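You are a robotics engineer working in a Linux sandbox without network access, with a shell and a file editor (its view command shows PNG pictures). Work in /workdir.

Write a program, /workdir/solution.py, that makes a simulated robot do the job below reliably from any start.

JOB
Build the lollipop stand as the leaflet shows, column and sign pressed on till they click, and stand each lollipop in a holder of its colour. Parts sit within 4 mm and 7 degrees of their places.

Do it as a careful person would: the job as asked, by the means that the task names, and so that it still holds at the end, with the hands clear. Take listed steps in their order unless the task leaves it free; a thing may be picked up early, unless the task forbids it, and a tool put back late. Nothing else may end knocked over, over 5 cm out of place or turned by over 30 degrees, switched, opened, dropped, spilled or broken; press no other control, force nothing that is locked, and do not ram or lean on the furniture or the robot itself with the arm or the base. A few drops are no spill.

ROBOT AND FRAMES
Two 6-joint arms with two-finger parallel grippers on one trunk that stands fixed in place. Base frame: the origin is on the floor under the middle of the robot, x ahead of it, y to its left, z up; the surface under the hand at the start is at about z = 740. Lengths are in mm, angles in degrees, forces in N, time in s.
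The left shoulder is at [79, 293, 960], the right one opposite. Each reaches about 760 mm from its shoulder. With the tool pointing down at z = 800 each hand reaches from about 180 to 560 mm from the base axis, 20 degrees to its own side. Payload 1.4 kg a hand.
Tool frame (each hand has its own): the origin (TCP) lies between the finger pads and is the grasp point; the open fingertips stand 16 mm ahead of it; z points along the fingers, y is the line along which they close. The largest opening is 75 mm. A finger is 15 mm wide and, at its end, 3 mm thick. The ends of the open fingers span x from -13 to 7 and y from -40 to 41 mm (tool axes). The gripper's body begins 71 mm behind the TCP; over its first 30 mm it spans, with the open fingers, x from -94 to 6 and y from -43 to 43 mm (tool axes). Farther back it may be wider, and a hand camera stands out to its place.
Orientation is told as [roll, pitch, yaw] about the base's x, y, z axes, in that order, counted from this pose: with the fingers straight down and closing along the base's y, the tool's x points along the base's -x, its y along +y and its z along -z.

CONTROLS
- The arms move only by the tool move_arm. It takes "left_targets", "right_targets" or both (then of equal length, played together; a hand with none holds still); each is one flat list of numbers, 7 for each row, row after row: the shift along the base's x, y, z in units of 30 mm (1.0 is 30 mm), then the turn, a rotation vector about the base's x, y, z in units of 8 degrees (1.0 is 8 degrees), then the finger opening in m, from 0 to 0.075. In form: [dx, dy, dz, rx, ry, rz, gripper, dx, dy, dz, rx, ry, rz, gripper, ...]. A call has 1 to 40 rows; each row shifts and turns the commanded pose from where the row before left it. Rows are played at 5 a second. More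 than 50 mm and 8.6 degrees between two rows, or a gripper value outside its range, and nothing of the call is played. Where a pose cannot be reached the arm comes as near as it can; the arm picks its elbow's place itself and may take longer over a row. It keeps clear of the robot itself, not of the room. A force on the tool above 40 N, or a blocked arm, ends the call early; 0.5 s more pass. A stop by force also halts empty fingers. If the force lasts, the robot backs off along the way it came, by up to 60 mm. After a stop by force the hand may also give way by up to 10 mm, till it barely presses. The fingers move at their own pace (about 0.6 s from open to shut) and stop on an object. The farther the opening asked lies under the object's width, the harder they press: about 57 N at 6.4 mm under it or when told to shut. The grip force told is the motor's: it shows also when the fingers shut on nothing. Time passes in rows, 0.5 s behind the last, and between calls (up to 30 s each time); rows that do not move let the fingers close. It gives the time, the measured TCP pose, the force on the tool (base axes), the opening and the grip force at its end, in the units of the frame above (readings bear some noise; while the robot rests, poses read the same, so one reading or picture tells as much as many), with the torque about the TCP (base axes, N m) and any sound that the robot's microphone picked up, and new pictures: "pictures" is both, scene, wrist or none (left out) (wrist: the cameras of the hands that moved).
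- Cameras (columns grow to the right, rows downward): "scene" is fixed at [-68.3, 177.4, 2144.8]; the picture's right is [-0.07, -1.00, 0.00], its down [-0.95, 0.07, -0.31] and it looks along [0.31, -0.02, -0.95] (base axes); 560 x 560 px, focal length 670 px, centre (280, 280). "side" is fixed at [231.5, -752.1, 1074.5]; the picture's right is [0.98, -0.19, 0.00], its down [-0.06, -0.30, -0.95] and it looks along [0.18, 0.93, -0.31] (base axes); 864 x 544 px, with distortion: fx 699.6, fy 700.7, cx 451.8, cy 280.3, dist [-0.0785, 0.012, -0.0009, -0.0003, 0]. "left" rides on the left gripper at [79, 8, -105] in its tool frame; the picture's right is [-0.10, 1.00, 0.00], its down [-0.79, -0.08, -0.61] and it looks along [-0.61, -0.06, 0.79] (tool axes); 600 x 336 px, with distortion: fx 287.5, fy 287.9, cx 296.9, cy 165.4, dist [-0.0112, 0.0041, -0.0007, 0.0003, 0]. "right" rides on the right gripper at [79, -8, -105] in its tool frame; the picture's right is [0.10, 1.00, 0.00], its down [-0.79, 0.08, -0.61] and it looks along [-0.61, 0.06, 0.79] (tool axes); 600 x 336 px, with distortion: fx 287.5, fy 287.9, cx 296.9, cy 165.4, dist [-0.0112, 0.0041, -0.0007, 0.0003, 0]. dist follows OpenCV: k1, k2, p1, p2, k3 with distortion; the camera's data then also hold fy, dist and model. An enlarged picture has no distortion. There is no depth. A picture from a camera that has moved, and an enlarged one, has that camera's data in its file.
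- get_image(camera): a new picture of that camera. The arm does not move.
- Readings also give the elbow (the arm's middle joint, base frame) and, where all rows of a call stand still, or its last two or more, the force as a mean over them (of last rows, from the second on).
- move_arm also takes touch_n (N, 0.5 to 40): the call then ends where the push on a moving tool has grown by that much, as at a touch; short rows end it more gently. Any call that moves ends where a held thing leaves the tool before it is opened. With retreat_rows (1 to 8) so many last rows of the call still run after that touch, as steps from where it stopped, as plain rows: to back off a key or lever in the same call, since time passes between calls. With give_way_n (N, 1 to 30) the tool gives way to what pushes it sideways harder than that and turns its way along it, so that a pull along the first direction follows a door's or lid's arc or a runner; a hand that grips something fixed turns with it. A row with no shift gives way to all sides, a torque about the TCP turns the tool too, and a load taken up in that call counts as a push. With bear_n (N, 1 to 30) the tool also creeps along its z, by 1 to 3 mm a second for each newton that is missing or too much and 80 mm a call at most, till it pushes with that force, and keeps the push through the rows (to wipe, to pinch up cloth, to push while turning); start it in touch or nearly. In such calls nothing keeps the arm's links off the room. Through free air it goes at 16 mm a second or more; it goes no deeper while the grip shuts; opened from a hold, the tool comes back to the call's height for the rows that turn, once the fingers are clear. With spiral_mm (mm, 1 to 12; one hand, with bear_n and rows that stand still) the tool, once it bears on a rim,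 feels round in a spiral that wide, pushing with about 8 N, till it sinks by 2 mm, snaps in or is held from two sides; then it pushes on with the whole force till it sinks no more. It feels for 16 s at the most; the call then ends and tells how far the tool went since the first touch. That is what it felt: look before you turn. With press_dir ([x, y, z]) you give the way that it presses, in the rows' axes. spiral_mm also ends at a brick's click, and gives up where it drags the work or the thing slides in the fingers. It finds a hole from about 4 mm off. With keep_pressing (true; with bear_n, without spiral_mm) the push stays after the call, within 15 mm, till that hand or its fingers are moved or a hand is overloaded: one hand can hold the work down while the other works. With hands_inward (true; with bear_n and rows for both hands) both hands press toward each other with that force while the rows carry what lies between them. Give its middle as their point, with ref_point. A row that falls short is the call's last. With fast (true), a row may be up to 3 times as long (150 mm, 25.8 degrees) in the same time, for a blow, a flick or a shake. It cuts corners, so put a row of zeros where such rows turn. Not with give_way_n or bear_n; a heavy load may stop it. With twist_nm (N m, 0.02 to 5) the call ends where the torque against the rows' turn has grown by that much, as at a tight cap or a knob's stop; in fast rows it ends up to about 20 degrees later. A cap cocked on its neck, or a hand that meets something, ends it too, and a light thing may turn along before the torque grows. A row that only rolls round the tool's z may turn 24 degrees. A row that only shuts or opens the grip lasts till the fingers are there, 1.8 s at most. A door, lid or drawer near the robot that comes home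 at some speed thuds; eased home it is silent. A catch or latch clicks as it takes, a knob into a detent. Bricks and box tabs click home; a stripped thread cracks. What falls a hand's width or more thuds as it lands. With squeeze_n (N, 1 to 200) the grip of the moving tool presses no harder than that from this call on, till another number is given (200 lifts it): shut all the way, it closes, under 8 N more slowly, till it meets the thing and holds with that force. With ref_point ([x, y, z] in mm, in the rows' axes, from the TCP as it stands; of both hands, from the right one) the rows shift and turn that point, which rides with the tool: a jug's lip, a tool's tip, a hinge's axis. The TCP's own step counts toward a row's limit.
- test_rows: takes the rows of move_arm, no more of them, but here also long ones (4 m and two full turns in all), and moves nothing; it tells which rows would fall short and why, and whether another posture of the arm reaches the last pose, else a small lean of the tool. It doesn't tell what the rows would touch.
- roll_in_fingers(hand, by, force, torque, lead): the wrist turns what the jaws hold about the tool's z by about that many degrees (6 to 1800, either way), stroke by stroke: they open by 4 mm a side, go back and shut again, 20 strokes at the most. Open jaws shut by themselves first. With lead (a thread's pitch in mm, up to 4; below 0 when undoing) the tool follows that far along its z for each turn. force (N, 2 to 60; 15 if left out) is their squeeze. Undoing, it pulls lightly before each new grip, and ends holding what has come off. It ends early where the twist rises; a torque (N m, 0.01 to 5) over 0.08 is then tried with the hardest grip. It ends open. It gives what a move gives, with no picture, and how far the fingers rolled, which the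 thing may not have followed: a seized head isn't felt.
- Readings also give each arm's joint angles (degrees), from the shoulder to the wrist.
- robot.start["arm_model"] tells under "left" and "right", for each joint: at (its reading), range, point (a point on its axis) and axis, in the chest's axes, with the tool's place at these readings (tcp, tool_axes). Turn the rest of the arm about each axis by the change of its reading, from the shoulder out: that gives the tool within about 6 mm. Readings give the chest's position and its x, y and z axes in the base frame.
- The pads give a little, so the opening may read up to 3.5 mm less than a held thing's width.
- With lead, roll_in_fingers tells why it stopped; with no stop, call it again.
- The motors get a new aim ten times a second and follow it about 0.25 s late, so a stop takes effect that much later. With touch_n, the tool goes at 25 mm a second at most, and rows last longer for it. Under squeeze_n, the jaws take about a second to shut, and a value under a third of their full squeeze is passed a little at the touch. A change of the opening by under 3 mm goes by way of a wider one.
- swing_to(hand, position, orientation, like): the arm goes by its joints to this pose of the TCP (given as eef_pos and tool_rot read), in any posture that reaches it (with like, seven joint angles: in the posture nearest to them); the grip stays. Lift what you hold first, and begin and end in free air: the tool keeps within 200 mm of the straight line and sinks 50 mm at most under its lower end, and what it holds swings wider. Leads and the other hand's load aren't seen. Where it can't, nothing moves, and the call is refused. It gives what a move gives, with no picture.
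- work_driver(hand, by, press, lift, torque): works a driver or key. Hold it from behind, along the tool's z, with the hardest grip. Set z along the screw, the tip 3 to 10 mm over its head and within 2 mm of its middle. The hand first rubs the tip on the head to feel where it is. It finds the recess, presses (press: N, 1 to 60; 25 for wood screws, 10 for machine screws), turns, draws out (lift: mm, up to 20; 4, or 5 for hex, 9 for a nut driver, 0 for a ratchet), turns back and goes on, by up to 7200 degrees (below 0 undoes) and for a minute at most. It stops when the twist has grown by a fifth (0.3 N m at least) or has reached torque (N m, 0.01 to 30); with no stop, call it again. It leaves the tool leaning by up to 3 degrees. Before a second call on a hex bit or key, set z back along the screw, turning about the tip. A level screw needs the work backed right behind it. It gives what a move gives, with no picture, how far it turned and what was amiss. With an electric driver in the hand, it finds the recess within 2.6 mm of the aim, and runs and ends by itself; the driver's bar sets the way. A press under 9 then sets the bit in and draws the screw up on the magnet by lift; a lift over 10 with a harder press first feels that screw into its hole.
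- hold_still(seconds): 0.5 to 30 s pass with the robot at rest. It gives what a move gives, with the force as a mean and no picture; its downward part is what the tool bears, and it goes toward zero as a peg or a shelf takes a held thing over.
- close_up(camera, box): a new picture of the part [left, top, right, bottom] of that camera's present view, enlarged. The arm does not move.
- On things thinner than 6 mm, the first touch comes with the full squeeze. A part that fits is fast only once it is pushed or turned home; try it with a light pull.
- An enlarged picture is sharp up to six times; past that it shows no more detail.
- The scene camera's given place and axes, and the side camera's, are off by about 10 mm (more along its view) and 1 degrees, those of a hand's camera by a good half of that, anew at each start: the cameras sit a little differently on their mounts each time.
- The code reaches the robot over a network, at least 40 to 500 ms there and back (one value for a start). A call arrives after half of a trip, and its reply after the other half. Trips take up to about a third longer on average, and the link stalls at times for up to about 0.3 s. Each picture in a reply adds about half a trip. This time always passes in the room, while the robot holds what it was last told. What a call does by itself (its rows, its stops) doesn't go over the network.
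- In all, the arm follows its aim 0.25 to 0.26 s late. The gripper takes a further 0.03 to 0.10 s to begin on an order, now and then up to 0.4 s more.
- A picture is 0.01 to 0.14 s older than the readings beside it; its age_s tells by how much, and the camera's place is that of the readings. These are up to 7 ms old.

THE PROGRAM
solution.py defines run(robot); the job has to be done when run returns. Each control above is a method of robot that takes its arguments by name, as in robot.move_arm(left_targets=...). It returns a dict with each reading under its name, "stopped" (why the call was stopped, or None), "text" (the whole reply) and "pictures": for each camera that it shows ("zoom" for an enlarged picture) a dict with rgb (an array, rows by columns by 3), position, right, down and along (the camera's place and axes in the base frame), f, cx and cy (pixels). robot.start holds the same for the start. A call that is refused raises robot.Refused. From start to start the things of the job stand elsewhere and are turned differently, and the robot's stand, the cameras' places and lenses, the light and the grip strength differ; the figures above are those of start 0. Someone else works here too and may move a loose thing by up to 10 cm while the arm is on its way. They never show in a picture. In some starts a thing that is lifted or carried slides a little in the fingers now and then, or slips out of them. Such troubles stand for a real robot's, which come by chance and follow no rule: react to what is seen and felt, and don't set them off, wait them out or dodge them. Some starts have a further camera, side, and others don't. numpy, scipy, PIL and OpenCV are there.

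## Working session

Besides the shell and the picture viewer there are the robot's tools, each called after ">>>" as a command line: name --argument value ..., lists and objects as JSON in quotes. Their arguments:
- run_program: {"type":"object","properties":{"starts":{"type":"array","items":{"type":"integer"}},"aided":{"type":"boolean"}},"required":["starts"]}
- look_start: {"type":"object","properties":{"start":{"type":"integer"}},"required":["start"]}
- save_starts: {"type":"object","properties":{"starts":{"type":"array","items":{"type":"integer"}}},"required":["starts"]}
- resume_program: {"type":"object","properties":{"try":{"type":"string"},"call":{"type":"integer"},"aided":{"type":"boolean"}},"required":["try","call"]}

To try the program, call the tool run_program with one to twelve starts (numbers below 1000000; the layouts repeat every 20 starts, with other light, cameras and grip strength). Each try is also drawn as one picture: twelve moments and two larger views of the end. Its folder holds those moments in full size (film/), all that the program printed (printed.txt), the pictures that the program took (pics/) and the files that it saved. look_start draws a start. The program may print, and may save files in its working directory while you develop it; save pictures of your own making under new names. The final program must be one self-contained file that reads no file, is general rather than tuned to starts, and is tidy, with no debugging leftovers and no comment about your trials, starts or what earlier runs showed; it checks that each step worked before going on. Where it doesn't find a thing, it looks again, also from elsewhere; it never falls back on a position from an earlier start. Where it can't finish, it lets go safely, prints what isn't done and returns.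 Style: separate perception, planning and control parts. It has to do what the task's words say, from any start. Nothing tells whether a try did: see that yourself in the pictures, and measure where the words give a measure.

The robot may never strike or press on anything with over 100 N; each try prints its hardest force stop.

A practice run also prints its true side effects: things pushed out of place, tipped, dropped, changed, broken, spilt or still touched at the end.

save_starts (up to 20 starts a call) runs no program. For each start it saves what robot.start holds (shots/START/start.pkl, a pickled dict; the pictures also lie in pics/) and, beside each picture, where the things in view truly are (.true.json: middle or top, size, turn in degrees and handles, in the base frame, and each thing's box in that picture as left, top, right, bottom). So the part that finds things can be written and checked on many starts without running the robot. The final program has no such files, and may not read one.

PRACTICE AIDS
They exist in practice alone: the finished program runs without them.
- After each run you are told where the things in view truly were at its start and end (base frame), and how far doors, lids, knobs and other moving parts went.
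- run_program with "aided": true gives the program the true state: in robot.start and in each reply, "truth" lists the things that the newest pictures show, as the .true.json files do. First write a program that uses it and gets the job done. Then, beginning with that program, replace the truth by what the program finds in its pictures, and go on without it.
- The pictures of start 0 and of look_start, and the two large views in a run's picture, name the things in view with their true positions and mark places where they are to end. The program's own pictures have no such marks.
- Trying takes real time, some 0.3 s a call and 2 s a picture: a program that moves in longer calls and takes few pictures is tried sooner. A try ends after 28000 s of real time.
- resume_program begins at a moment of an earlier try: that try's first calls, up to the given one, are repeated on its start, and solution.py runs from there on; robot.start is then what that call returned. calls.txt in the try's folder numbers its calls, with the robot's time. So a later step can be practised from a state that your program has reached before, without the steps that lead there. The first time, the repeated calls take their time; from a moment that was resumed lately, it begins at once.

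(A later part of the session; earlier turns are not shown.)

```bash
cd /workdir; wc -l dev/parts/*.py dev/*.py; cat dev/parts/50_job.py
```

```text
   406 dev/parts/10_geometry.py
   470 dev/parts/20_perception.py
    93 dev/parts/25_calibration.py
   300 dev/parts/28_world.py
   428 dev/parts/30_planning.py
   174 dev/parts/40_control.py
   357 dev/parts/50_job.py
    67 dev/base0.py
    32 dev/dv.py
   113 dev/fit0.py
    23 dev/kin0.py
  2256 dev/lib.py
     8 dev/main.py
    10 dev/mont.py
    14 dev/ov.py
    28 dev/rec.py
    10 dev/sum.py
     9 dev/tr.py
  4798 total

# ======================================================================================
# The job
# ======================================================================================

class Job:
    """Builds the stand step by step; after a setback it frees its hands, looks again and goes on."""

    PATIENCE = 10

    def __init__(self, robot):
        start = robot.start
        self.calibration = Calibration({side: inverse(told_pose(start, side)) @ camera_pose(start["pictures"][side])
                                        for side in SIDES})
        self.world = World(self.calibration)
        self.eyes = Eyes(robot, self.world)
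        self.planner = Planner(self.world)
        self.arms = {side: Arm(robot, side, self.calibration) for side in SIDES}
        self.studied = set()

    # ---- Getting about

    def travel(self, arm, tool):
        other = self.arms[other_side(arm.side)]
        space = Space(arm.body, self.world.obstacles(), (other.body, other.joints))
        arm.follow(route(space, arm.joints, arm.kinematics.solve(tool)[0]))

    def park(self, *arms):
        for arm in arms or self.arms.values():
            posture = parking_posture(arm.side)
            if np.abs(arm.joints - posture).max() > 8:
                self.travel(arm, arm.kinematics.forward(posture))

    def use(self, side):
        """The arm of that side, with the other one out of its way."""
        self.park(self.arms[other_side(side)])
        return self.arms[side]

    def withdraw(self, arm, length=40):
        arm.slide(self.planner.way_in(arm.side, arm.pose, arm.gap, arm.load, length))

    def look_at(self, arm, thing, distance=220, **wishes):
        """Bring a hand's camera before a thing; False if it can't be seen by this arm."""
        marks = apply(thing.pose, [solid.centre for solid in thing.solids if solid.centre[2] > -30])
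        but = thing if thing.kind != "base" else None
        view = self.planner.viewpoint(arm.side, thing.middle, arm.gap, distance, but=but,
                                      marks=marks if but else None, **wishes)
        if view.side:
            self.travel(arm, view.tool)
        return bool(view.side)

    # ---- Finding things

    def survey(self):
        """Look at the whole table from above, then with the hands for whatever is needed next and not found."""
        self.park()
        self.eyes.survey()
        for x, y in itertools.product((300, 520), (-420, -140, 180, 500)):
            if self.world.built and not {*self.world.remaining()[:1]} & {*self.world.missing()}:
                return
            self.scan(x, y)
        if not self.world.built:
            raise Setback("the base was not found")

    def scan(self, x, y):
        arm = self.use(SIDES[y < 0])
        view = self.planner.viewpoint(arm.side, np.array([x, y, self.world.table]), arm.gap, 330)
        if view.side:
            self.travel(arm, view.tool)
            self.eyes.scan(arm, ((x - 170, x + 200), (y - 220, y + 260)))

    def calibrate(self, side):
        """Look at the nearest tier and at the base from several postures."""
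        arm = self.use(side)
        tiers = sorted((thing for thing in self.world.loose if thing.kind in HOLDERS),
                       key=lambda thing: np.linalg.norm(thing.position - arm.kinematics.root))
        postures, seen = [], 0
        for thing, wanted in [*((tier, 4) for tier in tiers[:1]), (self.eyes.base, 2 if tiers else 4)]:
            agreeing = 0
            for _ in range(wanted + 3):
                if thing.kind == "base" and thing.sightings:
                    thing.pose = self.world.part("base").pose
                if agreeing < wanted and self.look_at(arm, thing, 230 if seen else 260, unlike=postures):
                    postures.append(arm.joints)
                    if self.eyes.measure(arm, thing, (120, 100, 60)[min(seen, 2)]):
                        seen, agreeing = seen + 1, min(agreeing + 1, thing.sightings)
            if agreeing < 2:
                raise Setback(f"the {side} camera did not find the {thing.kind}")
        self.studied.add(side)

    # ---- Taking things and setting them down

    def take(self, thing, onward):
        """Pick a thing up; returns the arm, and whether its grasp serves to put the thing in its place."""
        grip = HANDLING[thing.kind]
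        choice = self.planner.fetching(thing, onward)
        side = choice.side or SIDES[int(thing.position[1] < 0)]
        for _ in range(2):
            arm = self.use(side)
            arm.set_fingers((choice.width or 40) + FINGER_PLAY)
            near = arm.kinematics.solve(choice.tool)[0] if choice.side else None
            if not (self.look_at(arm, thing, 200 if thing.kind in LOLLIPOPS else 250, near=near)
                    and self.eyes.measure(arm, thing)):
                raise Setback(f"the {thing.kind} is not where it was")
            choice = self.planner.fetching(thing, onward)
            if choice.side is None:
                raise Setback(f"the {thing.kind} can't be grasped")
            if choice.side == side:
                break
            side = choice.side
        arm = self.use(choice.side)
        arm.width = choice.width
        arm.set_fingers(choice.width + FINGER_PLAY)
        relative = inverse(thing.pose) @ choice.tool
        self.travel(arm, lifted(choice.tool, grip.lift))
        before = thing.pose
        if not self.eyes.measure(arm, thing, 15) or np.linalg.norm(thing.position - before[:3, 3]) > 9 \
                or abs(wrapped(bearing(thing.pose[:, 1]) - bearing(before[:, 1]), 90)) > 10:
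            raise Setback(f"the {thing.kind} is not where it was")
        tool = (nearest_turn(thing.pose, before) if thing.kind in PARTS else thing.pose) @ relative
        arm.slide(lifted(tool, grip.lift - 8))
        arm.slide(lifted(tool, 1), 6)
        arm.settle(tool, 1.4)
        arm.set_fingers(0, grip.squeeze)
        trace_log("!closed", arm.gap, inverse(arm.pose) @ np.r_[thing.position, 1])
        if not arm.holds():
            raise Setback(f"the fingers missed the {thing.kind}")
        held = inverse(arm.pose) @ thing.pose
        held[1, 3] -= (held @ relative)[1, 3]
        self.world.loose.remove(thing)
        arm.load = Thing(thing.kind, held)
        arm.slide(lifted(tool, grip.lift + 8), 8)
        self.check_grip(arm)
        return arm, choice.direct

    def check_grip(self, arm):
        if not arm.holds():
            raise Setback(f"the {arm.load.kind} slipped out of the fingers")

    def let_go(self, arm):
        arm.load = None
        arm.set_fingers(arm.width + 13)

    def set_down(self, arm, onward):
        """Put the load on a free spot of the table from which it can be taken on."""
        kind = arm.load.kind
        if kind in LOLLIPOPS:
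            rest, angle = resting_pose(kind, (0, 0), 0, 0), stick_angle(arm.load.pose)
            reverse = angle < 0
            tilts = {int(np.clip((82 - abs(angle)) * (-1 if reverse else 1) + more, -25, 25)) for more in (0, 15)}
            heading = bearing(-arm.load.pose[:2, 2])
            grasps = [(rest, inverse(rest) @ grasp(rest[:3, 3], arm.load.position, heading, tilt, 2.0))
                      for tilt in tilts]
        else:
            self.eyes.check_load(arm)
            now = Thing(kind, arm.pose @ arm.load.pose)
            rests = [np.eye(4)]
            if is_lying(now):
                lying = resting_pose(kind, (0, 0), 0, 0, True)
                rests.append(nearest_turn(lying, turn("z", -heading_of(now)) @ now.pose))
            grasps = [(rest, inverse(arm.load.pose)) for rest in rests]
        tool, rest = self.planner.resting_place(arm.side, kind, arm.width, grasps, onward)
        path = [lifted(tool, height) for height in (18, 12, 8, 5, 2.5, 0.5)]
        if kind in LOLLIPOPS:
            steep = np.degrees(np.arccos((tool @ arm.load.pose)[2, 2]))
            tip, away = apply(rest, (0, 0, -STICK_REACH)), unit(rest[:3, 2] * (1, 1, 0))
            arc = [tip + STICK_REACH * (np.sin(a) * away + np.cos(a) * UP) - rest[:3, 3]
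                   for a in np.radians(np.arange(steep, 80, 5))]
            path = [shift(*offset) @ tool for offset in [*(o + 18 * UP for o in arc[:1]), *arc]] + path[2 * bool(arc):]
        self.travel(arm, lifted(path[0], 15))
        self.check_grip(arm)
        arm.sweep(path)
        self.let_go(arm)
        self.world.loose.append(Thing(kind, rest, doubt=2.0))
        self.withdraw(arm)

    # ---- The parts

    def seat_part(self, arm):
        """Bring a held part over its post, lower it on, and press the column and the sign till they click."""
        kind, world = arm.load.kind, self.world
        grip = HANDLING[kind]
        landmarks = {"large tier": [], "column": ["large tier"], "small tier": ["large tier"],
                     "sign": ["small tier"]}[kind]
        arm.sounds.clear()
        self.eyes.check_load(arm)
        tool = self.planner.seating(arm.side, kind, arm.load.pose, arm.width).tool
        if tool is None:
            raise Setback(f"the {kind} can't be put in its place as it is held")
        hover = lifted(tool, grip.hover + 7)
        self.travel(arm, self.planner.way_in(arm.side, hover, arm.gap, arm.load, 20))
        self.check_grip(arm)
        self.eyes.check_load(arm, landmarks)

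        def goal(height):
            return lifted(nearest_turn(world.seat(kind), arm.pose @ arm.load.pose), height) @ inverse(arm.load.pose)

        for offset in ((0, 0), (0, 0), (1.5, 0), (-1.5, 0), (0, 1.5), (0, -1.5)):
            arm.slide(goal(grip.hover + 7), 8)
            if not self.eyes.check_load(arm, landmarks):
                raise Setback(f"the {kind} is not seen in the fingers")
            foot = arm.load.position
            arm.settle(shift(*offset, 0) @ goal(grip.hover + 4), 0.9, foot)
            arm.slide(shift(*offset, 0) @ goal(grip.hover - 9), 2.5)
            trace_log("!engage", arm.miss(goal(grip.hover - 9), foot))
            if arm.miss(goal(grip.hover - 9), foot)[2] < 4.5:
                break
        else:
            raise Setback(f"the {kind} does not go onto its post")
        arm.slide(goal(-1), 3)
        clicked = arm.clicked()
        trace_log("!lowered", arm.miss(goal(0), foot), clicked)
        for force in (5, 9, 14, 20, 26):
            if clicked or (kind in HOLDERS and arm.miss(goal(0), foot)[2] < 1.2):
                break
            arm.press(force, foot)
            clicked = arm.clicked()
            trace_log("!pressed", force, arm.miss(goal(0), foot), clicked, arm.reading[arm.side + "_wrist_force"])
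        arm.press(0, foot)
        if not (clicked or (kind in HOLDERS and arm.miss(goal(0), foot)[2] < 4)):
            arm.slide(goal(grip.hover + 5), 4)
            raise Setback(f"the {kind} does not go home")
        self.calibration.anchor(kind, goal(0) @ arm.load.pose, (0.7, 0.7, 0.7, 0.4, 0.4, 2))
        world.built.append(kind)
        self.let_go(arm)
        self.withdraw(arm)
        if self.look_at(arm, world.part(kind), 220, near=arm.joints):
            trace_log("!seated", self.eyes.check_stand(arm, [kind]), difference(world.seat(kind), nearest_turn(world.part(kind).pose, world.seat(kind))))

    # ---- The lollipops

    def swing_stick(self, arm, angle):
        """Turn the stick about the ball in the fingers to that angle, by pushing it with the other hand."""
        helper, ball = self.arms[other_side(arm.side)], arm.load.position
        start = stick_angle(arm.load.pose) + 18
        station = self.planner.pivot_station(arm.side, arm.load, start, angle).tool
        if station is None:
            raise Setback("there is no room to turn the lollipop")
        self.travel(arm, station)
        self.check_grip(arm)
        helper.set_fingers(0)
        holding = arm.pose

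        def pushers(angles, back=0.0):
            return [pusher_poses(arm.side, holding, ball, at, back) for at in angles]

        self.travel(helper, pushers([start], 55)[0])
        aim, path = start, [pushers([start], back)[0] for back in (55, 40, 25, 10, 0, 0)]
        left = start - angle + 6
        for _ in range(6):
            helper.sweep(path + pushers(np.linspace(aim, aim - left, int(left / 6) + 2)[1:]))
            touch = apply(inverse(arm.pose) @ helper.pose, PUSH_POINT) - ball
            aim, left, path = aim - left, np.degrees(np.arctan2(touch[0], touch[2])) - angle, []
            trace_log("!push", aim, left)
            if left < 1.5 or aim - left < angle - 35:
                break
        arm.load.pose = held_lollipop(ball, angle + left)
        helper.sweep(pushers(np.linspace(aim, angle + left + 12, 6)[1:])
                     + [pushers([angle + left + 12], back)[0] for back in (15, 35, 55)])
        self.park(helper)

    def stand_lollipop(self, arm, holder):
        """Bring a held lollipop's stick over its holder, lower it in, and let go."""
        kind, world, tier = arm.load.kind, self.world, holder[0]

        def goal(height, near=None):
            tool = self.planner.insertion(arm.side, holder, arm.load.pose, near).tool
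            if tool is None:
                raise Setback(f"the {kind} lollipop can't be put in its holder as it is held")
            return shift(*height * (tool @ arm.load.pose)[:3, 2]) @ tool

        self.swing_stick(arm, self.planner.insertion(arm.side, holder).angle)
        self.eyes.check_load(arm, spread=14)
        self.travel(arm, lifted(goal(HOLDER_DEPTH + 7), 2))
        self.check_grip(arm)
        self.eyes.check_load(arm, [tier], 10)
        for _ in range(6):
            arm.slide(goal(HOLDER_DEPTH + 6, arm.pose), 5)
            if not self.eyes.check_load(arm, [tier]):
                continue
            tip, down = apply(arm.load.pose, (0, 0, -STICK_REACH)), goal(0, arm.pose)
            along = (down @ arm.load.pose)[:3, 2]
            over, dipped = (shift(*height * along) @ down for height in (HOLDER_DEPTH + 4, HOLDER_DEPTH - 6))
            if np.linalg.norm(arm.miss(over, tip)[:2]) > 5:
                continue
            arm.settle(over, 1.1, tip)
            arm.slide(dipped, 2.5)
            miss = arm.miss(dipped, tip)
            trace_log("!dip", miss)
            if miss[2] < 3.5 and np.linalg.norm(miss[:2]) < 4.5:
                arm.slide(lifted(down, 1), 3.5)
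                miss = arm.miss(down, tip)
                trace_log("!down", miss)
                if miss[2] < 6 and self.eyes.in_holder(arm, holder):
                    break
        else:
            arm.slide(lifted(arm.pose, HOLDER_DEPTH + 5), 5)
            raise Setback(f"the {kind} lollipop does not go into its holder")
        self.let_go(arm)
        world.filled.append(holder)
        self.calibration.loosen(tier, (0.3, 0.3, 0.05, 0.05, 0.05, 0.6))
        self.withdraw(arm)
        if not self.eyes.stands(arm, holder):
            world.filled.remove(holder)
            raise Setback(f"the {kind} lollipop does not stand in its holder")

    # ---- The whole

    def advance(self):
        """Put the next thing in its place, or at least bring it nearer."""
        kind = self.world.remaining()[0]
        if not any(thing.kind == kind for thing in self.world.loose):
            raise Setback(f"the {kind} was not found")
        if kind in LOLLIPOPS:
            thing, holder, onward = self.planner.next_lollipop(kind)
        else:
            thing = next(thing for thing in self.world.loose if thing.kind == kind)
            holder, onward = None, dict.fromkeys(SIDES, 0.0)
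        trace_log("!==== next", kind, thing.position, holder, onward)
        arm, direct = self.take(thing, onward)
        if not direct:
            self.set_down(arm, onward)
        elif holder:
            self.stand_lollipop(arm, holder)
        else:
            self.seat_part(arm)

    def free_hands(self):
        for arm in self.arms.values():
            if arm.load and not arm.holds():
                arm.load = None
            if not arm.load and Space(arm.body, self.world.obstacles()).clearance(arm.joints)[0] < 12:
                arm.set_fingers(max(arm.opening, min(arm.gap + 10, 75)))
                self.withdraw(arm)
        for arm in self.arms.values():
            if arm.load:
                self.set_down(self.use(arm.side), dict.fromkeys(SIDES, 0.0))

    def build(self):
        tries, unsure = Counter(), True
        while self.world.remaining():
            tries[len(self.world.remaining())] += 1
            if tries[len(self.world.remaining())] > self.PATIENCE:
                return
            try:
                if unsure:
                    self.free_hands()
                    self.survey()
                for side in sorted({*SIDES} - self.studied):
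                    self.calibrate(side)
                self.advance()
                self.park()
                unsure = not self.eyes.unchanged()
            except Setback as setback:
                trace_log("!SETBACK", setback)
                unsure = True
```

```bash
cd /workdir; cat dev/parts/40_control.py; cat dev/main.py; cat dev/build.sh; cat dev/rec.py
```

```text
# ======================================================================================
# Control
# ======================================================================================

def told_pose(reading, side):
    turned = Rotation.from_euler("xyz", reading[f"{side}_tool_rot"], degrees=True).as_matrix()
    return pose(turned @ TOOL_DOWN[:3, :3], reading[f"{side}_eef_pos"])


def paced(kinematics, start, end, stride):
    """Postures, one for each row, that ease from start to end at stride mm a row or less."""
    tools = kinematics.forward(np.linspace(start, end, 9))
    travel = np.linalg.norm(np.diff(tools[:, :3, 3], axis=0), axis=1).max() * 8
    turning = np.linalg.norm(rotation_vector(tools[1:, :3, :3] @ inverse(tools)[:-1, :3, :3]), axis=1).max() * 8
    count = int(max(travel / stride, turning / 7.5, np.abs(end - start).max() / 9.0)) + 3
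    speeds = np.minimum(np.minimum(np.arange(count), np.arange(count)[::-1]) + 1, 3)
    return start + (np.cumsum(speeds) / speeds.sum())[:, None] * (end - start)


class Arm:
    """Moves one arm to true poses, making up for its calibration and its soft joints.

    FRICTION is how many degrees a joint trails its command; STIFFNESS is in N m per radian.
    """

    FRICTION = np.array([0.19, 0.72, 0.33, 0.35, 0.27, 0.26])
    STIFFNESS = np.array([80, 80, 80, 10, 10, 10.0])

    def __init__(self, robot, side, calibration):
        self.robot, self.side, self.calibration = robot, side, calibration
        self.kinematics = ARMS[side]
        self.sounds = []
        self._note(robot.start)
        self.command = self.read_pose
        self.opening = 75.0
        self.load = self.width = None

    def _note(self, reading):
        self.reading, self.read_pose = reading, told_pose(reading, self.side)
        self.sounds += reading.get("heard", "").replace(",", " ").split()

    @property
    def read_joints(self):
        return self.kinematics.solve(self.read_pose)[0]

    @property
    def joints(self):
        read = self.read_joints
        return read + self.calibration.joint_errors(self.side, read)

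    @property
    def pose(self):
        return self.kinematics.forward(self.joints)

    @property
    def gap(self):
        return self.reading[f"{self.side}_opening"]

    @property
    def body(self):
        return Body(self.side, self.gap, self.load)

    def _play(self, commands, **options):
        """Send commanded poses as rows."""
        rows = []
        for command in commands:
            step = np.r_[(command[:3, 3] - self.command[:3, 3]) / 30,
                         rotation_vector(command[:3, :3] @ self.command[:3, :3].T) / 8]
            count = int(max(np.linalg.norm(step[:3]) / 1.6, np.linalg.norm(step[3:]) / 1.06)) + 1
            rows += [[*(step / count).tolist(), self.opening / 1000]] * count
            self.command = command
        for first in range(0, len(rows), 40):
            self._note(self.robot.move_arm(**{f"{self.side}_targets": sum(rows[first:first + 40], [])}, **options))
            stopped = self.reading["stopped"]
            if stopped:
                self._regain()
                raise Setback(f"the {self.side} arm {stopped}")

    def _regain(self):
        """A stop leaves the commanded pose unknown: set it to where the arm is."""
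        self.command = self.read_pose
        place = {"position": self.reading[f"{self.side}_eef_pos"], "orientation": self.reading[f"{self.side}_tool_rot"]}
        try:
            self._note(self.robot.swing_to(hand=self.side, **place))
        except self.robot.Refused:
            self._note(self.robot.hold_still(seconds=0.5))

    def _track(self, postures):
        """Go through postures, with each joint's command ahead by what its friction takes."""
        before = self.read_joints
        leads = np.clip(self.kinematics.solve(self.command)[0] - before, -self.FRICTION, self.FRICTION)
        commands = []
        for goal in self.calibration.read_joints(self.side, np.asarray(postures)):
            leads = np.clip(leads + 8 * (goal - before), -self.FRICTION, self.FRICTION)
            commands.append(goal + leads)
            before = goal
        self._play(self.kinematics.forward(np.array(commands)))

    def follow(self, waypoints):
        """Go through waypoints (joint angles), slowing down at each."""
        points, stride = [self.joints, *waypoints], 30 if self.load else 42
        self._track(np.vstack([paced(self.kinematics, a, b, stride) for a, b in zip(points, points[1:])]))

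    def sweep(self, poses):
        """Go through tool poses, one in each row."""
        postures, room = self.kinematics.solve(np.asarray(poses))
        if room.min() < -1.5:
            raise Setback(f"a pose is out of the {self.side} arm's reach")
        self._track(postures)

    def slide(self, goal, stride=10.0):
        """Go straight to a tool pose."""
        start = self.pose
        change = difference(start, goal)
        count = int(max(np.linalg.norm(change[:3]) / stride, np.linalg.norm(change[3:]) / 5)) + 1
        self.sweep([nudged(start, change * share) for share in np.arange(1, count + 1) / count])

    def miss(self, goal, point=(0, 0, 0)):
        """How far a point of the tool is from where it would be at the goal."""
        return apply(self.pose, point) - apply(goal, point)

    def _levers(self, point):
        """How far a point of the tool moves, in mm per radian of each joint; and the joints' axes."""
        axes, pivots = self.kinematics.joint_lines(self.joints)
        return np.cross(axes, apply(self.pose, point) - pivots), axes

    def _nudge(self, goal, point):
        """A small step that brings a point of the tool to its place, with the joints that stick least."""
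        levers, axes = self._levers(point)
        slopes = np.vstack([np.radians(levers.T) / 0.3, axes.T / 0.4, np.diag(8 * self.FRICTION)])
        wanted = np.r_[-self.miss(goal, point) / 0.3, rotation_vector(goal[:3, :3] @ self.pose[:3, :3].T) / 0.4]
        step = np.linalg.lstsq(slopes, np.pad(wanted, (0, 6)), rcond=None)[0]
        commanded = self.kinematics.solve(self.command)[0]
        slack = np.maximum(self.FRICTION - np.sign(step) * (commanded - self.read_joints), 0)
        step = 0.8 * step + 0.75 * slack * np.clip(step / 0.08, -1, 1)
        self._play([self.kinematics.forward(commanded + step)])

    def settle(self, goal, tolerance, point=(0, 0, 0)):
        """Go to a pose and correct till a point of the tool is within tolerance of its place."""
        misses = []
        for _ in range(12):
            miss = np.linalg.norm(self.miss(goal, point) * (1, 1, 0.7))
            misses.append(miss)
            if miss < tolerance:
                break
            if miss > 4 or np.linalg.norm(difference(self.pose, goal)[3:]) > 1.2:
                self.slide(goal, 6)
            else:
                self._nudge(goal, point)
        trace_log("!settle", np.array(misses))
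        if np.linalg.norm(self.miss(goal, point)) > tolerance + 2.5:
            raise Setback(f"the {self.side} arm does not get to its pose")

    def press(self, force, point):
        """Push straight down at a point of the tool, which has to be in touch; 0 takes all load off."""
        torques = self._levers(point)[0] @ (-force * UP) / 1000
        start = self.kinematics.solve(self.command)[0]
        end = self.read_joints + np.degrees(torques / self.STIFFNESS)
        count = int(np.abs(end - start).max() / 2) + 1
        self._play(self.kinematics.forward(np.linspace(start, end, count + 1)[1:]))

    def clicked(self):
        """Whether a part was heard to click home, and not to come off again since."""
        return [sound for sound in self.sounds if sound in ("snap", "click", "pop")][-1:] in (["snap"], ["click"])

    def set_fingers(self, opening, squeeze=None):
        if squeeze or opening != self.opening:
            self.opening = opening
            self._play([self.command], **({"squeeze_n": squeeze} if squeeze else {}))

    def holds(self):
        return self.opening == 0 and abs(self.gap - self.width + 0.8) < 3.5

def run(robot):
    R=Recorder(robot);t0=_tm.time();job=Job(R)
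    job.PATIENCE=3
    try: job.build()
    except Exception: _tb.print_exc(file=__import__('sys').stdout);trace_log('!SETBACK','CRASH')
    R.save()
    sb=[(n,a[0][:60]) for t,n,a in _TRACE if t=='!SETBACK']
    print('.'*2600);print('remaining',len(job.world.remaining()),'setbacks',sb,'real',int(_tm.time()-t0))
#!/bin/bash
# usage: build.sh [extra.py|lib]  -> solution.py (dev build with recorder); always refreshes dev/lib.py
cd /workdir; cat dev/parts/*.py dev/rec.py > dev/lib.py
if [ "$1" = lib ]; then exit 0; fi
cat dev/lib.py "$@" > solution.py

# ---- dev only ----
import pickle as _pk, time as _tm, traceback as _tb
np.set_printoptions(precision=2, suppress=True, linewidth=220)
_TRACE = []
def trace_log(tag, *a):
    a = tuple((x.kind, x.pose.copy()) if isinstance(x, Thing) else str(x) if isinstance(x, Exception) else x for x in a)
    _TRACE.append((tag, len(_REC.log) if _REC else 0, a))
    if tag.startswith('!'): print(len(_REC.log) if _REC else 0, tag[1:], *[np.round(x, 2) if isinstance(x, (float, np.ndarray)) else x for x in a])
_REC = None
def _pack(r):
    r = dict(r)
    if r.get('pictures'):
        r['pictures'] = {k: {**p, 'rgb': cv2.imencode('.png', p['rgb'])[1]} for k, p in r['pictures'].items()}
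    return r
class Recorder:
    def __init__(s, robot):
        global _REC; _REC = s
        s.robot = robot; s.start = robot.start; s.Refused = robot.Refused; s.log = []; s.first = _pack(robot.start)
    def __getattr__(s, name):
        def call(**kw):
            try: r = getattr(s.robot, name)(**kw)
            except s.Refused as e:
                s.log.append((name, kw, {'refused': str(e)})); raise
            s.log.append((name, kw, _pack(r))); return r
        return call
    def save(s):
        _pk.dump(dict(start=s.first, log=s.log, trace=_TRACE), open('log.pkl', 'wb'))
```

```bash
cd /workdir; cat dev/parts/10_geometry.py dev/parts/25_calibration.py
```

```text
"""Build the lollipop stand in the order of the leaflet.

The file has five parts: geometry and models, perception, planning, control, and the job.
Lengths are in mm and angles in degrees. A pose is a 4 x 4 matrix in the base frame, and
poses and joint angles are true ones (as calibrated by the hand cameras) unless called "read".
"""
import itertools
from collections import Counter, namedtuple

import cv2
import numpy as np
from scipy.ndimage import gaussian_filter1d, maximum_filter
from scipy.optimize import least_squares, linear_sum_assignment
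from scipy.sparse.csgraph import dijkstra
from scipy.spatial import ConvexHull
from scipy.spatial.distance import cdist
from scipy.spatial.transform import Rotation

SIDES = ("left", "right")


class Setback(Exception):
    """A step did not go as planned; the job looks again and repeats it."""


# ======================================================================================
# Geometry and models
# ======================================================================================

def rotation(vector):
    return Rotation.from_rotvec(vector, degrees=True).as_matrix()


def rotation_vector(matrix):
    return Rotation.from_matrix(matrix).as_rotvec(degrees=True)


def pose(matrix=None, position=(0, 0, 0)):
    result = np.eye(4)
    if matrix is not None:
        result[:3, :3] = matrix
    result[:3, 3] = position
    return result


def shift(*position):
    return pose(None, position)


def turn(axis, angle):
    """Pose (or array of poses) turned about the axis "x", "y" or "z"."""
    i, j = {"x": (1, 2), "y": (2, 0), "z": (0, 1)}[axis]
    angle = np.radians(angle)
    result = np.tile(np.eye(4), np.shape(angle) + (1, 1))
    result[..., i, i] = result[..., j, j] = np.cos(angle)
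    result[..., j, i] = np.sin(angle)
    result[..., i, j] = -np.sin(angle)
    return result


def inverse(poses):
    return np.linalg.inv(poses)


def apply(poses, points):
    """Points (3 or n x 3) taken through one pose, or n x 3 points through many poses."""
    moved = np.asarray(points, float) @ np.swapaxes(poses[..., :3, :3], -1, -2)
    return moved + (poses[:3, 3] if poses.ndim == 2 else poses[..., None, :3, 3])


def nudged(start, change):
    """A pose shifted by change[:3] and turned by change[3:], both in its own axes."""
    return start @ pose(rotation(change[3:6]), change[:3])


def difference(start, end):
    """The change that nudges start into end."""
    between = inverse(start) @ end
    return np.r_[between[:3, 3], rotation_vector(between[:3, :3])]


def unit(vectors):
    return vectors / np.linalg.norm(vectors, axis=-1, keepdims=True)


def bearing(vector):
    return np.degrees(np.arctan2(vector[1], vector[0]))


def angle_between(a, b):
    return np.degrees(np.arccos(np.clip(unit(np.asarray(a)) @ unit(np.asarray(b)), -1, 1)))


def wrapped(angle, period=360):
    return (angle + period / 2) % period - period / 2


def swung(start, axis):
    """The pose turned the shortest way, about its origin, till its z lies along axis."""
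    normal = np.cross(start[:3, 2], axis)
    size = np.linalg.norm(normal)
    swing = normal / size * angle_between(start[:3, 2], axis) if size > 1e-9 else np.zeros(3)
    return pose(rotation(swing) @ start[:3, :3], start[:3, 3])


def nearest_turn(square, like):
    """The pose of a square thing, turned by quarter turns about its z to come nearest to another."""
    turns = square @ turn("z", np.arange(0, 360, 90))
    return turns[(turns[:, :3, 0] @ like[:3, 0]).argmax()]


def lifted(place, height):
    return shift(0, 0, height) @ place


UP = np.array([0.0, 0.0, 1.0])
TOOL_DOWN = pose(np.diag([-1.0, 1.0, -1.0]))


def tool_pose(position, azimuth=0.0, tilt=0.0):
    """The tool pointing down, then tilted to point toward the azimuth."""
    return shift(*position) @ turn("z", azimuth) @ turn("y", -tilt) @ TOOL_DOWN


# ---- The arms ------------------------------------------------------------------------

class Kinematics:
    """One arm. Its joints are yaw, three pitches, wrist yaw and roll; at zero it points ahead."""

    AXES = "zyyyzx"
    LINKS = ((0, 0, 0), (20, 0, 0), (0, 0, 264), (245, 0, 60), (74, 0, 0), (0, 0, 0))
    TOOL = pose([[0, 0, 1], [0, 1, 0], [-1, 0, 0]], (166.3, 0, -44))
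    MASSES = ((1, (0, 0, 132), 1.5), (2, (122, 0, 40), 1.0), (3, (50, 0, 10), 0.5),
              (4, (10, 0, 0), 0.4), (5, (80, 0, 0), 0.7))
    HIGH = np.array([148, 118, 85, 88, 88, 118.0])
    LOW = -np.array([148, 88, 88, 88, 88, 118.0])

    def __init__(self, side):
        self.outward = 1 if side == "left" else -1
        self.root = np.array([60, 300 * self.outward, 960.0])

    def frames(self, joints):
        """Frames of the six joints and of the tool, for one posture or many."""
        joints = np.asarray(joints, float)
        frames, frame = [], shift(*self.root)
        for k, (axis, link) in enumerate(zip(self.AXES, self.LINKS)):
            frame = frame @ shift(*link) @ turn(axis, joints[..., k])
            frames.append(frame)
        return frames + [frame @ self.TOOL]

    def forward(self, joints):
        return self.frames(joints)[-1]

    def solve(self, poses):
        """Joint angles for tool poses, and by how many degrees they keep within the arm's range."""
        flange = poses @ inverse(self.TOOL)
        wrist = flange[..., :3, 3] - self.root
        yaw = np.degrees(np.arctan2(wrist[..., 1], wrist[..., 0]))
        axes = turn("z", -yaw) @ flange
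        pitch = np.arctan2(-axes[..., 2, 0], axes[..., 0, 0])
        wrist_yaw = np.degrees(np.arcsin(np.clip(axes[..., 1, 0], -1, 1)))
        roll = np.degrees(np.arctan2(-axes[..., 1, 2], axes[..., 1, 1]))
        out = np.hypot(wrist[..., 0], wrist[..., 1]) - 20 - 74 * np.cos(pitch)
        up = wrist[..., 2] + 74 * np.sin(pitch)
        upper, fore, reach = 264, np.hypot(245, 60), np.hypot(out, up)
        cosine = (upper ** 2 + reach ** 2 - fore ** 2) / (2 * upper * reach)
        lift = np.arctan2(up, out) + np.arccos(np.clip(cosine, -1, 1))
        slope = np.arctan2(up - upper * np.sin(lift), out - upper * np.cos(lift))
        shoulder = 90 - np.degrees(lift)
        forearm = np.degrees(np.arctan2(60, 245) - slope)
        joints = np.stack([yaw, shoulder, forearm - shoulder, np.degrees(pitch) - forearm,
                           wrist_yaw, roll], axis=-1)
        room = np.minimum(joints - self.LOW, self.HIGH - joints).min(axis=-1)
        return joints, np.minimum(room, (upper + fore - 3 - reach) / 2)

    def joint_lines(self, joints):
        """Direction of each joint's axis, and a point on it."""
        frames = self.frames(joints)
        directions = [frame[:3, "xyz".index(axis)] for frame, axis in zip(frames, self.AXES)]
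        return np.array(directions), np.array([frame[:3, 3] for frame in frames[:6]])

    def gravity_torques(self, joints):
        frames = self.frames(joints)
        torques = np.zeros(np.shape(joints))
        for link, centre, mass in self.MASSES:
            place = (frames[link] @ np.r_[centre, 1.0])[..., :3]
            for k in range(1, link + 1):
                moment = np.cross(place - frames[k][..., :3, 3], [0, 0, -0.00981 * mass])
                torques[..., k] += (moment * frames[k][..., :3, "xyz".index(self.AXES[k])]).sum(-1)
        return torques


ARMS = {side: Kinematics(side) for side in SIDES}


# ---- Shapes --------------------------------------------------------------------------

class Solid:
    """A convex piece of a thing: its corners, bounding planes and colour.

    shown(points, eye), if given, tells which outline points are crisp in a picture.
    """

    def __init__(self, points, colour=None, coarse=None, shown=None):
        self.points = np.asarray(points, float)
        self.colour = colour
        self.shown = shown
        hull = ConvexHull(self.points if coarse is None else coarse)
        self.planes = np.unique(hull.equations.round(3), axis=0)
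        self.low, self.high = self.points.min(0), self.points.max(0)
        self.centre = (self.low + self.high) / 2
        self.radius = np.linalg.norm(self.points - self.centre, axis=1).max()

    def distance(self, points):
        """A lower bound on how far points lie outside; negative inside."""
        off_box = np.linalg.norm(points - np.clip(points, self.low, self.high), axis=1)
        off_planes = (points @ self.planes[:, :3].T + self.planes[:, 3]).max(axis=1)
        return np.where(off_box > 0, np.maximum(off_box, off_planes), off_planes)

    def hides(self, points, eye):
        """Whether the solid lies between each point and the eye."""
        rays = eye - points
        lengths = np.linalg.norm(rays, axis=1)
        heights = points @ self.planes[:, :3].T + self.planes[:, 3]
        rates = (rays / lengths[:, None]) @ self.planes[:, :3].T
        crossings = -heights / np.where(np.abs(rates) < 1e-9, 1e-9, rates)
        enter = np.where(rates < -1e-9, crossings, 1.0).max(axis=1)
        leave = np.where(rates >= -1e-9, crossings, np.inf).min(axis=1)
        return np.maximum(enter, 1.0) < np.minimum(leave, lengths)


def rings(profile, corners, centre=(0, 0), phase=0):
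    angles = np.radians(phase + np.arange(corners) * 360 / corners)
    return np.array([[centre[0] + r * np.cos(a), centre[1] + r * np.sin(a), z]
                     for r, z in profile for a in angles])


def round_solid(profile, colour, centre=(0, 0), corners=48, shown=None):
    """A solid of revolution from (radius, height) pairs."""
    stride = max(1, len(profile) // 7)
    coarse = rings(profile[:-1:stride] + profile[-1:], 16, centre)
    return Solid(rings(profile, corners, centre), colour, coarse, shown)


def square_solid(profile, colour):
    """A square solid from (half width, height) pairs."""
    return Solid(rings([(half * np.sqrt(2), z) for half, z in profile], 4, phase=45), colour)


def box_solid(xs, ys, zs):
    return Solid(list(itertools.product(xs, ys, zs)))


def disc_profile(radius, bottom, top, fillet):
    angles = np.radians([0, 30, 60, 90])
    return [(radius, bottom)] + [(radius - fillet * (1 - np.cos(a)), top - fillet * (1 - np.sin(a)))
                                 for a in angles]


def post_solid(bottom):
    top = bottom + POST_HEIGHT
    return square_solid([(11, bottom), (11, top - 3.3), (8.8, top)], "white")


def far_rim(points, eye):
    return (points[:, :2] * (eye[:2] - points[:, :2])).sum(axis=1) < 0


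def tier_solids(radius, holders):
    solids = [round_solid(disc_profile(radius, 0, TIER_DISC, 2.2), "white", corners=96, shown=far_rim),
              square_solid([(17, TIER_DISC), (17, TIER_HEIGHT)], "white")]
    return solids + [round_solid([(7.55, TIER_DISC), (7.55, TIER_HEIGHT)], colour, centre, 32)
                     for colour, centre in holders]


def lollipop_solids(colour):
    """The origin is the middle of the ball, and the stick points along -z."""
    latitudes = np.radians(np.arange(-87, 88, 6))
    ball = [(WRAPPER_RADIUS * np.cos(a), WRAPPER_RADIUS * np.sin(a)) for a in latitudes]
    stick = [(STICK_RADIUS - 0.7, -STICK_REACH), (STICK_RADIUS, 0.7 - STICK_REACH), (STICK_RADIUS, -12)]
    return [round_solid(ball, colour, shown=lambda points, eye: points[:, 2] > -3),
            round_solid(stick, "white", corners=16, shown=lambda points, eye: points[:, 2] < -27),
            round_solid([(4, -22), (9, -9)], None, corners=16)]


def ring_of_holders(radius, colours):
    return [(colour, (radius * np.cos(np.pi * k / 4), radius * np.sin(np.pi * k / 4)))
            for k, colour in enumerate(colours * 4) if colour]


TABLE_HEIGHT = 740.0
BASE_HEIGHT, POST_HEIGHT, COLUMN_BODY = 16.0, 42.0, 90.0
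TIER_DISC, TIER_HEIGHT, HOLDER_DEPTH = 6.0, 24.0, 18.0
BALL_RADIUS, WRAPPER_RADIUS, STICK_RADIUS, STICK_REACH = 12.5, 13.65, 1.9, 80.5
LOLLIPOPS = ("red", "green", "purple")
STEPS = ("large tier", "column", "red", "green", "small tier", "purple", "sign")
PARTS = ("large tier", "column", "small tier", "sign")
HOLDERS = {"large tier": ring_of_holders(73, ["red", "green"]),
           "small tier": ring_of_holders(40, [None, "purple"])}
SEAT_HEIGHTS = {"large tier": BASE_HEIGHT,
                "column": BASE_HEIGHT + TIER_HEIGHT,
                "small tier": BASE_HEIGHT + TIER_HEIGHT + COLUMN_BODY,
                "sign": BASE_HEIGHT + 2 * TIER_HEIGHT + COLUMN_BODY}
SOLIDS = {
    "base": [round_solid([(78, 0), (78, 10), (77.1, 11.4), (75, 12), (20, BASE_HEIGHT)], "dark", corners=96,
                         shown=lambda points, eye: points[:, 2] > 1),
             post_solid(BASE_HEIGHT)],
    "large tier": tier_solids(85, HOLDERS["large tier"]),
    "small tier": tier_solids(52, HOLDERS["small tier"]),
    "column": [square_solid([(17, 0), (17, COLUMN_BODY)], "yellow"), post_solid(COLUMN_BODY)],
    "sign": [square_solid([(17, 0), (17, 25)], "red"),
             round_solid([(9, 25), (9, 84)], "red", corners=32),
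             round_solid(disc_profile(23, 84, 124, 2.2), "printed")],
    **{colour: lollipop_solids(colour) for colour in LOLLIPOPS},
}


class Thing:
    """A thing of some kind (a key of SOLIDS) at a pose that may be off by doubt.

    pixel is where the scene camera showed it, as long as only that camera has seen it;
    sightings counts the hand cameras' views that agree on it as a landmark of the calibration.
    """

    def __init__(self, kind, place, solids=None, doubt=0.0):
        self.kind = kind
        self.pose = place
        self.solids = solids or SOLIDS[kind]
        self.doubt = doubt
        self.pixel = None
        self.sightings = 0

    @property
    def position(self):
        return self.pose[:3, 3]

    @property
    def middle(self):
        return apply(self.pose, (0, 0, 62 if self.kind in ("column", "sign") else 0 if self.kind in LOLLIPOPS else 12))

    def hides(self, points, eye, skip=None):
        back = inverse(self.pose)
        points, eye = apply(back, points), apply(back, eye)
        hidden = np.zeros(len(points), bool)
        rays = unit(eye - points)
        for solid in self.solids:
            near = np.linalg.norm(np.cross(solid.centre - points, rays), axis=1) < solid.radius
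            if solid is not skip and near.any():
                hidden[near] |= solid.hides(points[near], eye)
        return hidden

    def distance(self, points, radii, within):
        """How far spheres keep off the thing; distances over `within` are not told apart."""
        points = apply(inverse(self.pose), points)
        result = np.full(len(points), float(within))
        extent = max(np.linalg.norm(solid.centre) + solid.radius for solid in self.solids)
        close = np.flatnonzero(np.linalg.norm(points, axis=1) - radii < extent + within)
        for solid in self.solids if len(close) else ():
            near = close[np.linalg.norm(points[close] - solid.centre, axis=1) - radii[close] < solid.radius + within]
            result[near] = np.minimum(result[near], solid.distance(points[near]) - radii[near])
        return result


def finger_thickness(z):
    return np.interp(z, [-52, -14, 16], [22, 8, 3])


def finger_solid(outline):
    """A piece of the finger on the +y side, its pad at y = 0, from (x, z) corners."""
    return Solid([(x, y, z) for x, z in outline for y in (0, finger_thickness(z))])


FINGER = [finger_solid([(6.5, 16), (-5, 16), (-36, -14), (6.5, -14)]),
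          finger_solid([(6.5, -14), (-36, -14), (-48, -26), (-48, -57), (6.5, -57)]),
          finger_solid([(-48, -26), (-92, -46), (-92, -57), (-48, -57)])]
PALM = [box_solid((-94, 7), (-43, 43), (-88, -57))]
FINGERTIP = np.array([5.5, 1.5, 15.5])


def hand_things(tool, opening):
    """The fingers and the palm, as things that can hide others from a camera."""
    mirror = pose(np.diag([1.0, -1.0, 1.0]))
    finger = shift(0, opening / 2, 0)
    return [Thing("finger", tool @ finger, FINGER), Thing("finger", tool @ mirror @ finger, FINGER),
            Thing("palm", tool, PALM)]


def resting_pose(kind, xy, heading, table, lying=False):
    """A thing at rest on the table; a lying one has its top toward the heading."""
    place = shift(xy[0], xy[1], table) @ turn("z", heading)
    if kind in LOLLIPOPS:
        slope = np.degrees(np.arcsin((BALL_RADIUS - STICK_RADIUS) / STICK_REACH))
        return place @ shift(0, 0, BALL_RADIUS) @ turn("y", 90 - slope)
    if lying:
        slope = 4.1 if kind == "sign" else 0.0
        return place @ shift(-62, 0, 17) @ turn("y", 90 - slope)
    return place


def is_lying(thing):
    return thing.pose[2, 2] < 0.7


def heading_of(thing):
    return bearing(thing.pose[:3, 2] if is_lying(thing) else thing.pose[:3, 0])


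# ---- Where the hands and their cameras truly are -------------------------------------

class Calibration:
    """A Kalman filter over the errors of both arms and the poses of the landmarks they have seen.

    An arm has joint offsets, joints that yield to gravity, a camera that sits a little off its
    place, and slack, which is new in each picture. The first state is the error of the table's height.
    """

    OFFSETS, YIELDING, MOUNT, SLACK = (slice(6 * k, 6 * k + 6) for k in range(4))
    ARM_SPREAD = np.r_[2, 2, 2, 2, 2, 3, 0.01, 0.25, 0.25, 0.4, 0.4, 0.01,
                       5, 5, 5, 1, 1, 1, 0.12, 0.08, 0.08, 0.12, 0.12, 0.15]
    FIT_FLOOR = np.diag(np.square([0.15, 0.15, 0.15, 0.1, 0.1, 0.15]))

    def __init__(self, mounts):
        self.mounts = mounts
        self.state, self.covariance = np.zeros(1), np.array([[9.0]])
        self.blocks, self.anchors = {}, {}
        for side in SIDES:
            self._start_block(side, self.ARM_SPREAD)

    def _start_block(self, name, spread):
        if name not in self.blocks:
            self.blocks[name] = len(self.state) + np.arange(len(spread))
            self.state = np.pad(self.state, (0, len(spread)))
            self.covariance = np.pad(self.covariance, (0, len(spread)))
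        self._forget(self.blocks[name], spread)

    def _forget(self, indices, spread):
        self.state[indices] = self.covariance[indices] = self.covariance[:, indices] = 0
        self.covariance[indices, indices] = np.square(spread)

    @property
    def table(self):
        return TABLE_HEIGHT + self.state[0]

    def joint_errors(self, side, joints, state=None):
        errors = (self.state if state is None else state)[self.blocks[side]]
        sag = errors[self.YIELDING] * ARMS[side].gravity_torques(joints)
        return errors[self.OFFSETS] + errors[self.SLACK] + sag

    def read_joints(self, side, joints):
        """What the joints read when they truly stand at these angles."""
        return joints - self.joint_errors(side, joints - self.joint_errors(side, joints))

    def mount(self, side, state=None):
        """The hand camera's pose in the tool's axes."""
        return nudged(self.mounts[side], (self.state if state is None else state)[self.blocks[side]][self.MOUNT])

    def camera(self, side, read, state=None):
        return ARMS[side].forward(read + self.joint_errors(side, read, state)) @ self.mount(side, state)

    def anchor(self, name, place, spread):
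        """Begin to track a landmark, or begin anew; spread is along and about the base's axes."""
        self.anchors[name] = shift(0, 0, -self.state[0]) @ place
        self._start_block(name, spread)

    def loosen(self, name, spread):
        self.covariance[self.blocks[name], self.blocks[name]] += np.square(spread)

    def landmark(self, name, state=None):
        state = self.state if state is None else state
        anchor, change = self.anchors[name], state[self.blocks[name]]
        return pose(rotation(change[3:]) @ anchor[:3, :3], anchor[:3, 3] + change[:3] + state[0] * UP)

    def new_picture(self, side):
        self._forget(self.blocks[side][self.SLACK], self.ARM_SPREAD[self.SLACK])

    def observe(self, side, read, name, seen, covariance):
        """Take in a landmark's pose in a hand camera's axes; False if it is at odds with the rest."""

        def miss(state):
            return difference(seen, inverse(self.camera(side, read, state)) @ self.landmark(name, state))

        state = self.state
        steps = np.eye(len(state)) * 0.01
        for _ in range(3):
            errors, slopes = miss(state), np.zeros((6, len(state)))
            for k in np.r_[0, self.blocks[side], self.blocks[name]]:
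                slopes[:, k] = (miss(state + steps[k]) - errors) * 100
            innovation = slopes @ (state - self.state) - errors
            certainty = np.linalg.inv(slopes @ self.covariance @ slopes.T + covariance + self.FIT_FLOOR)
            gain = self.covariance @ slopes.T @ certainty
            state = self.state + gain @ innovation
        surprise = innovation @ certainty @ innovation
        trace_log("!observe", side, name, surprise, innovation)
        if surprise > 60:
            return False
        covariance = self.covariance - gain @ slopes @ self.covariance
        self.state, self.covariance = state, (covariance + covariance.T) / 2
        return True
```

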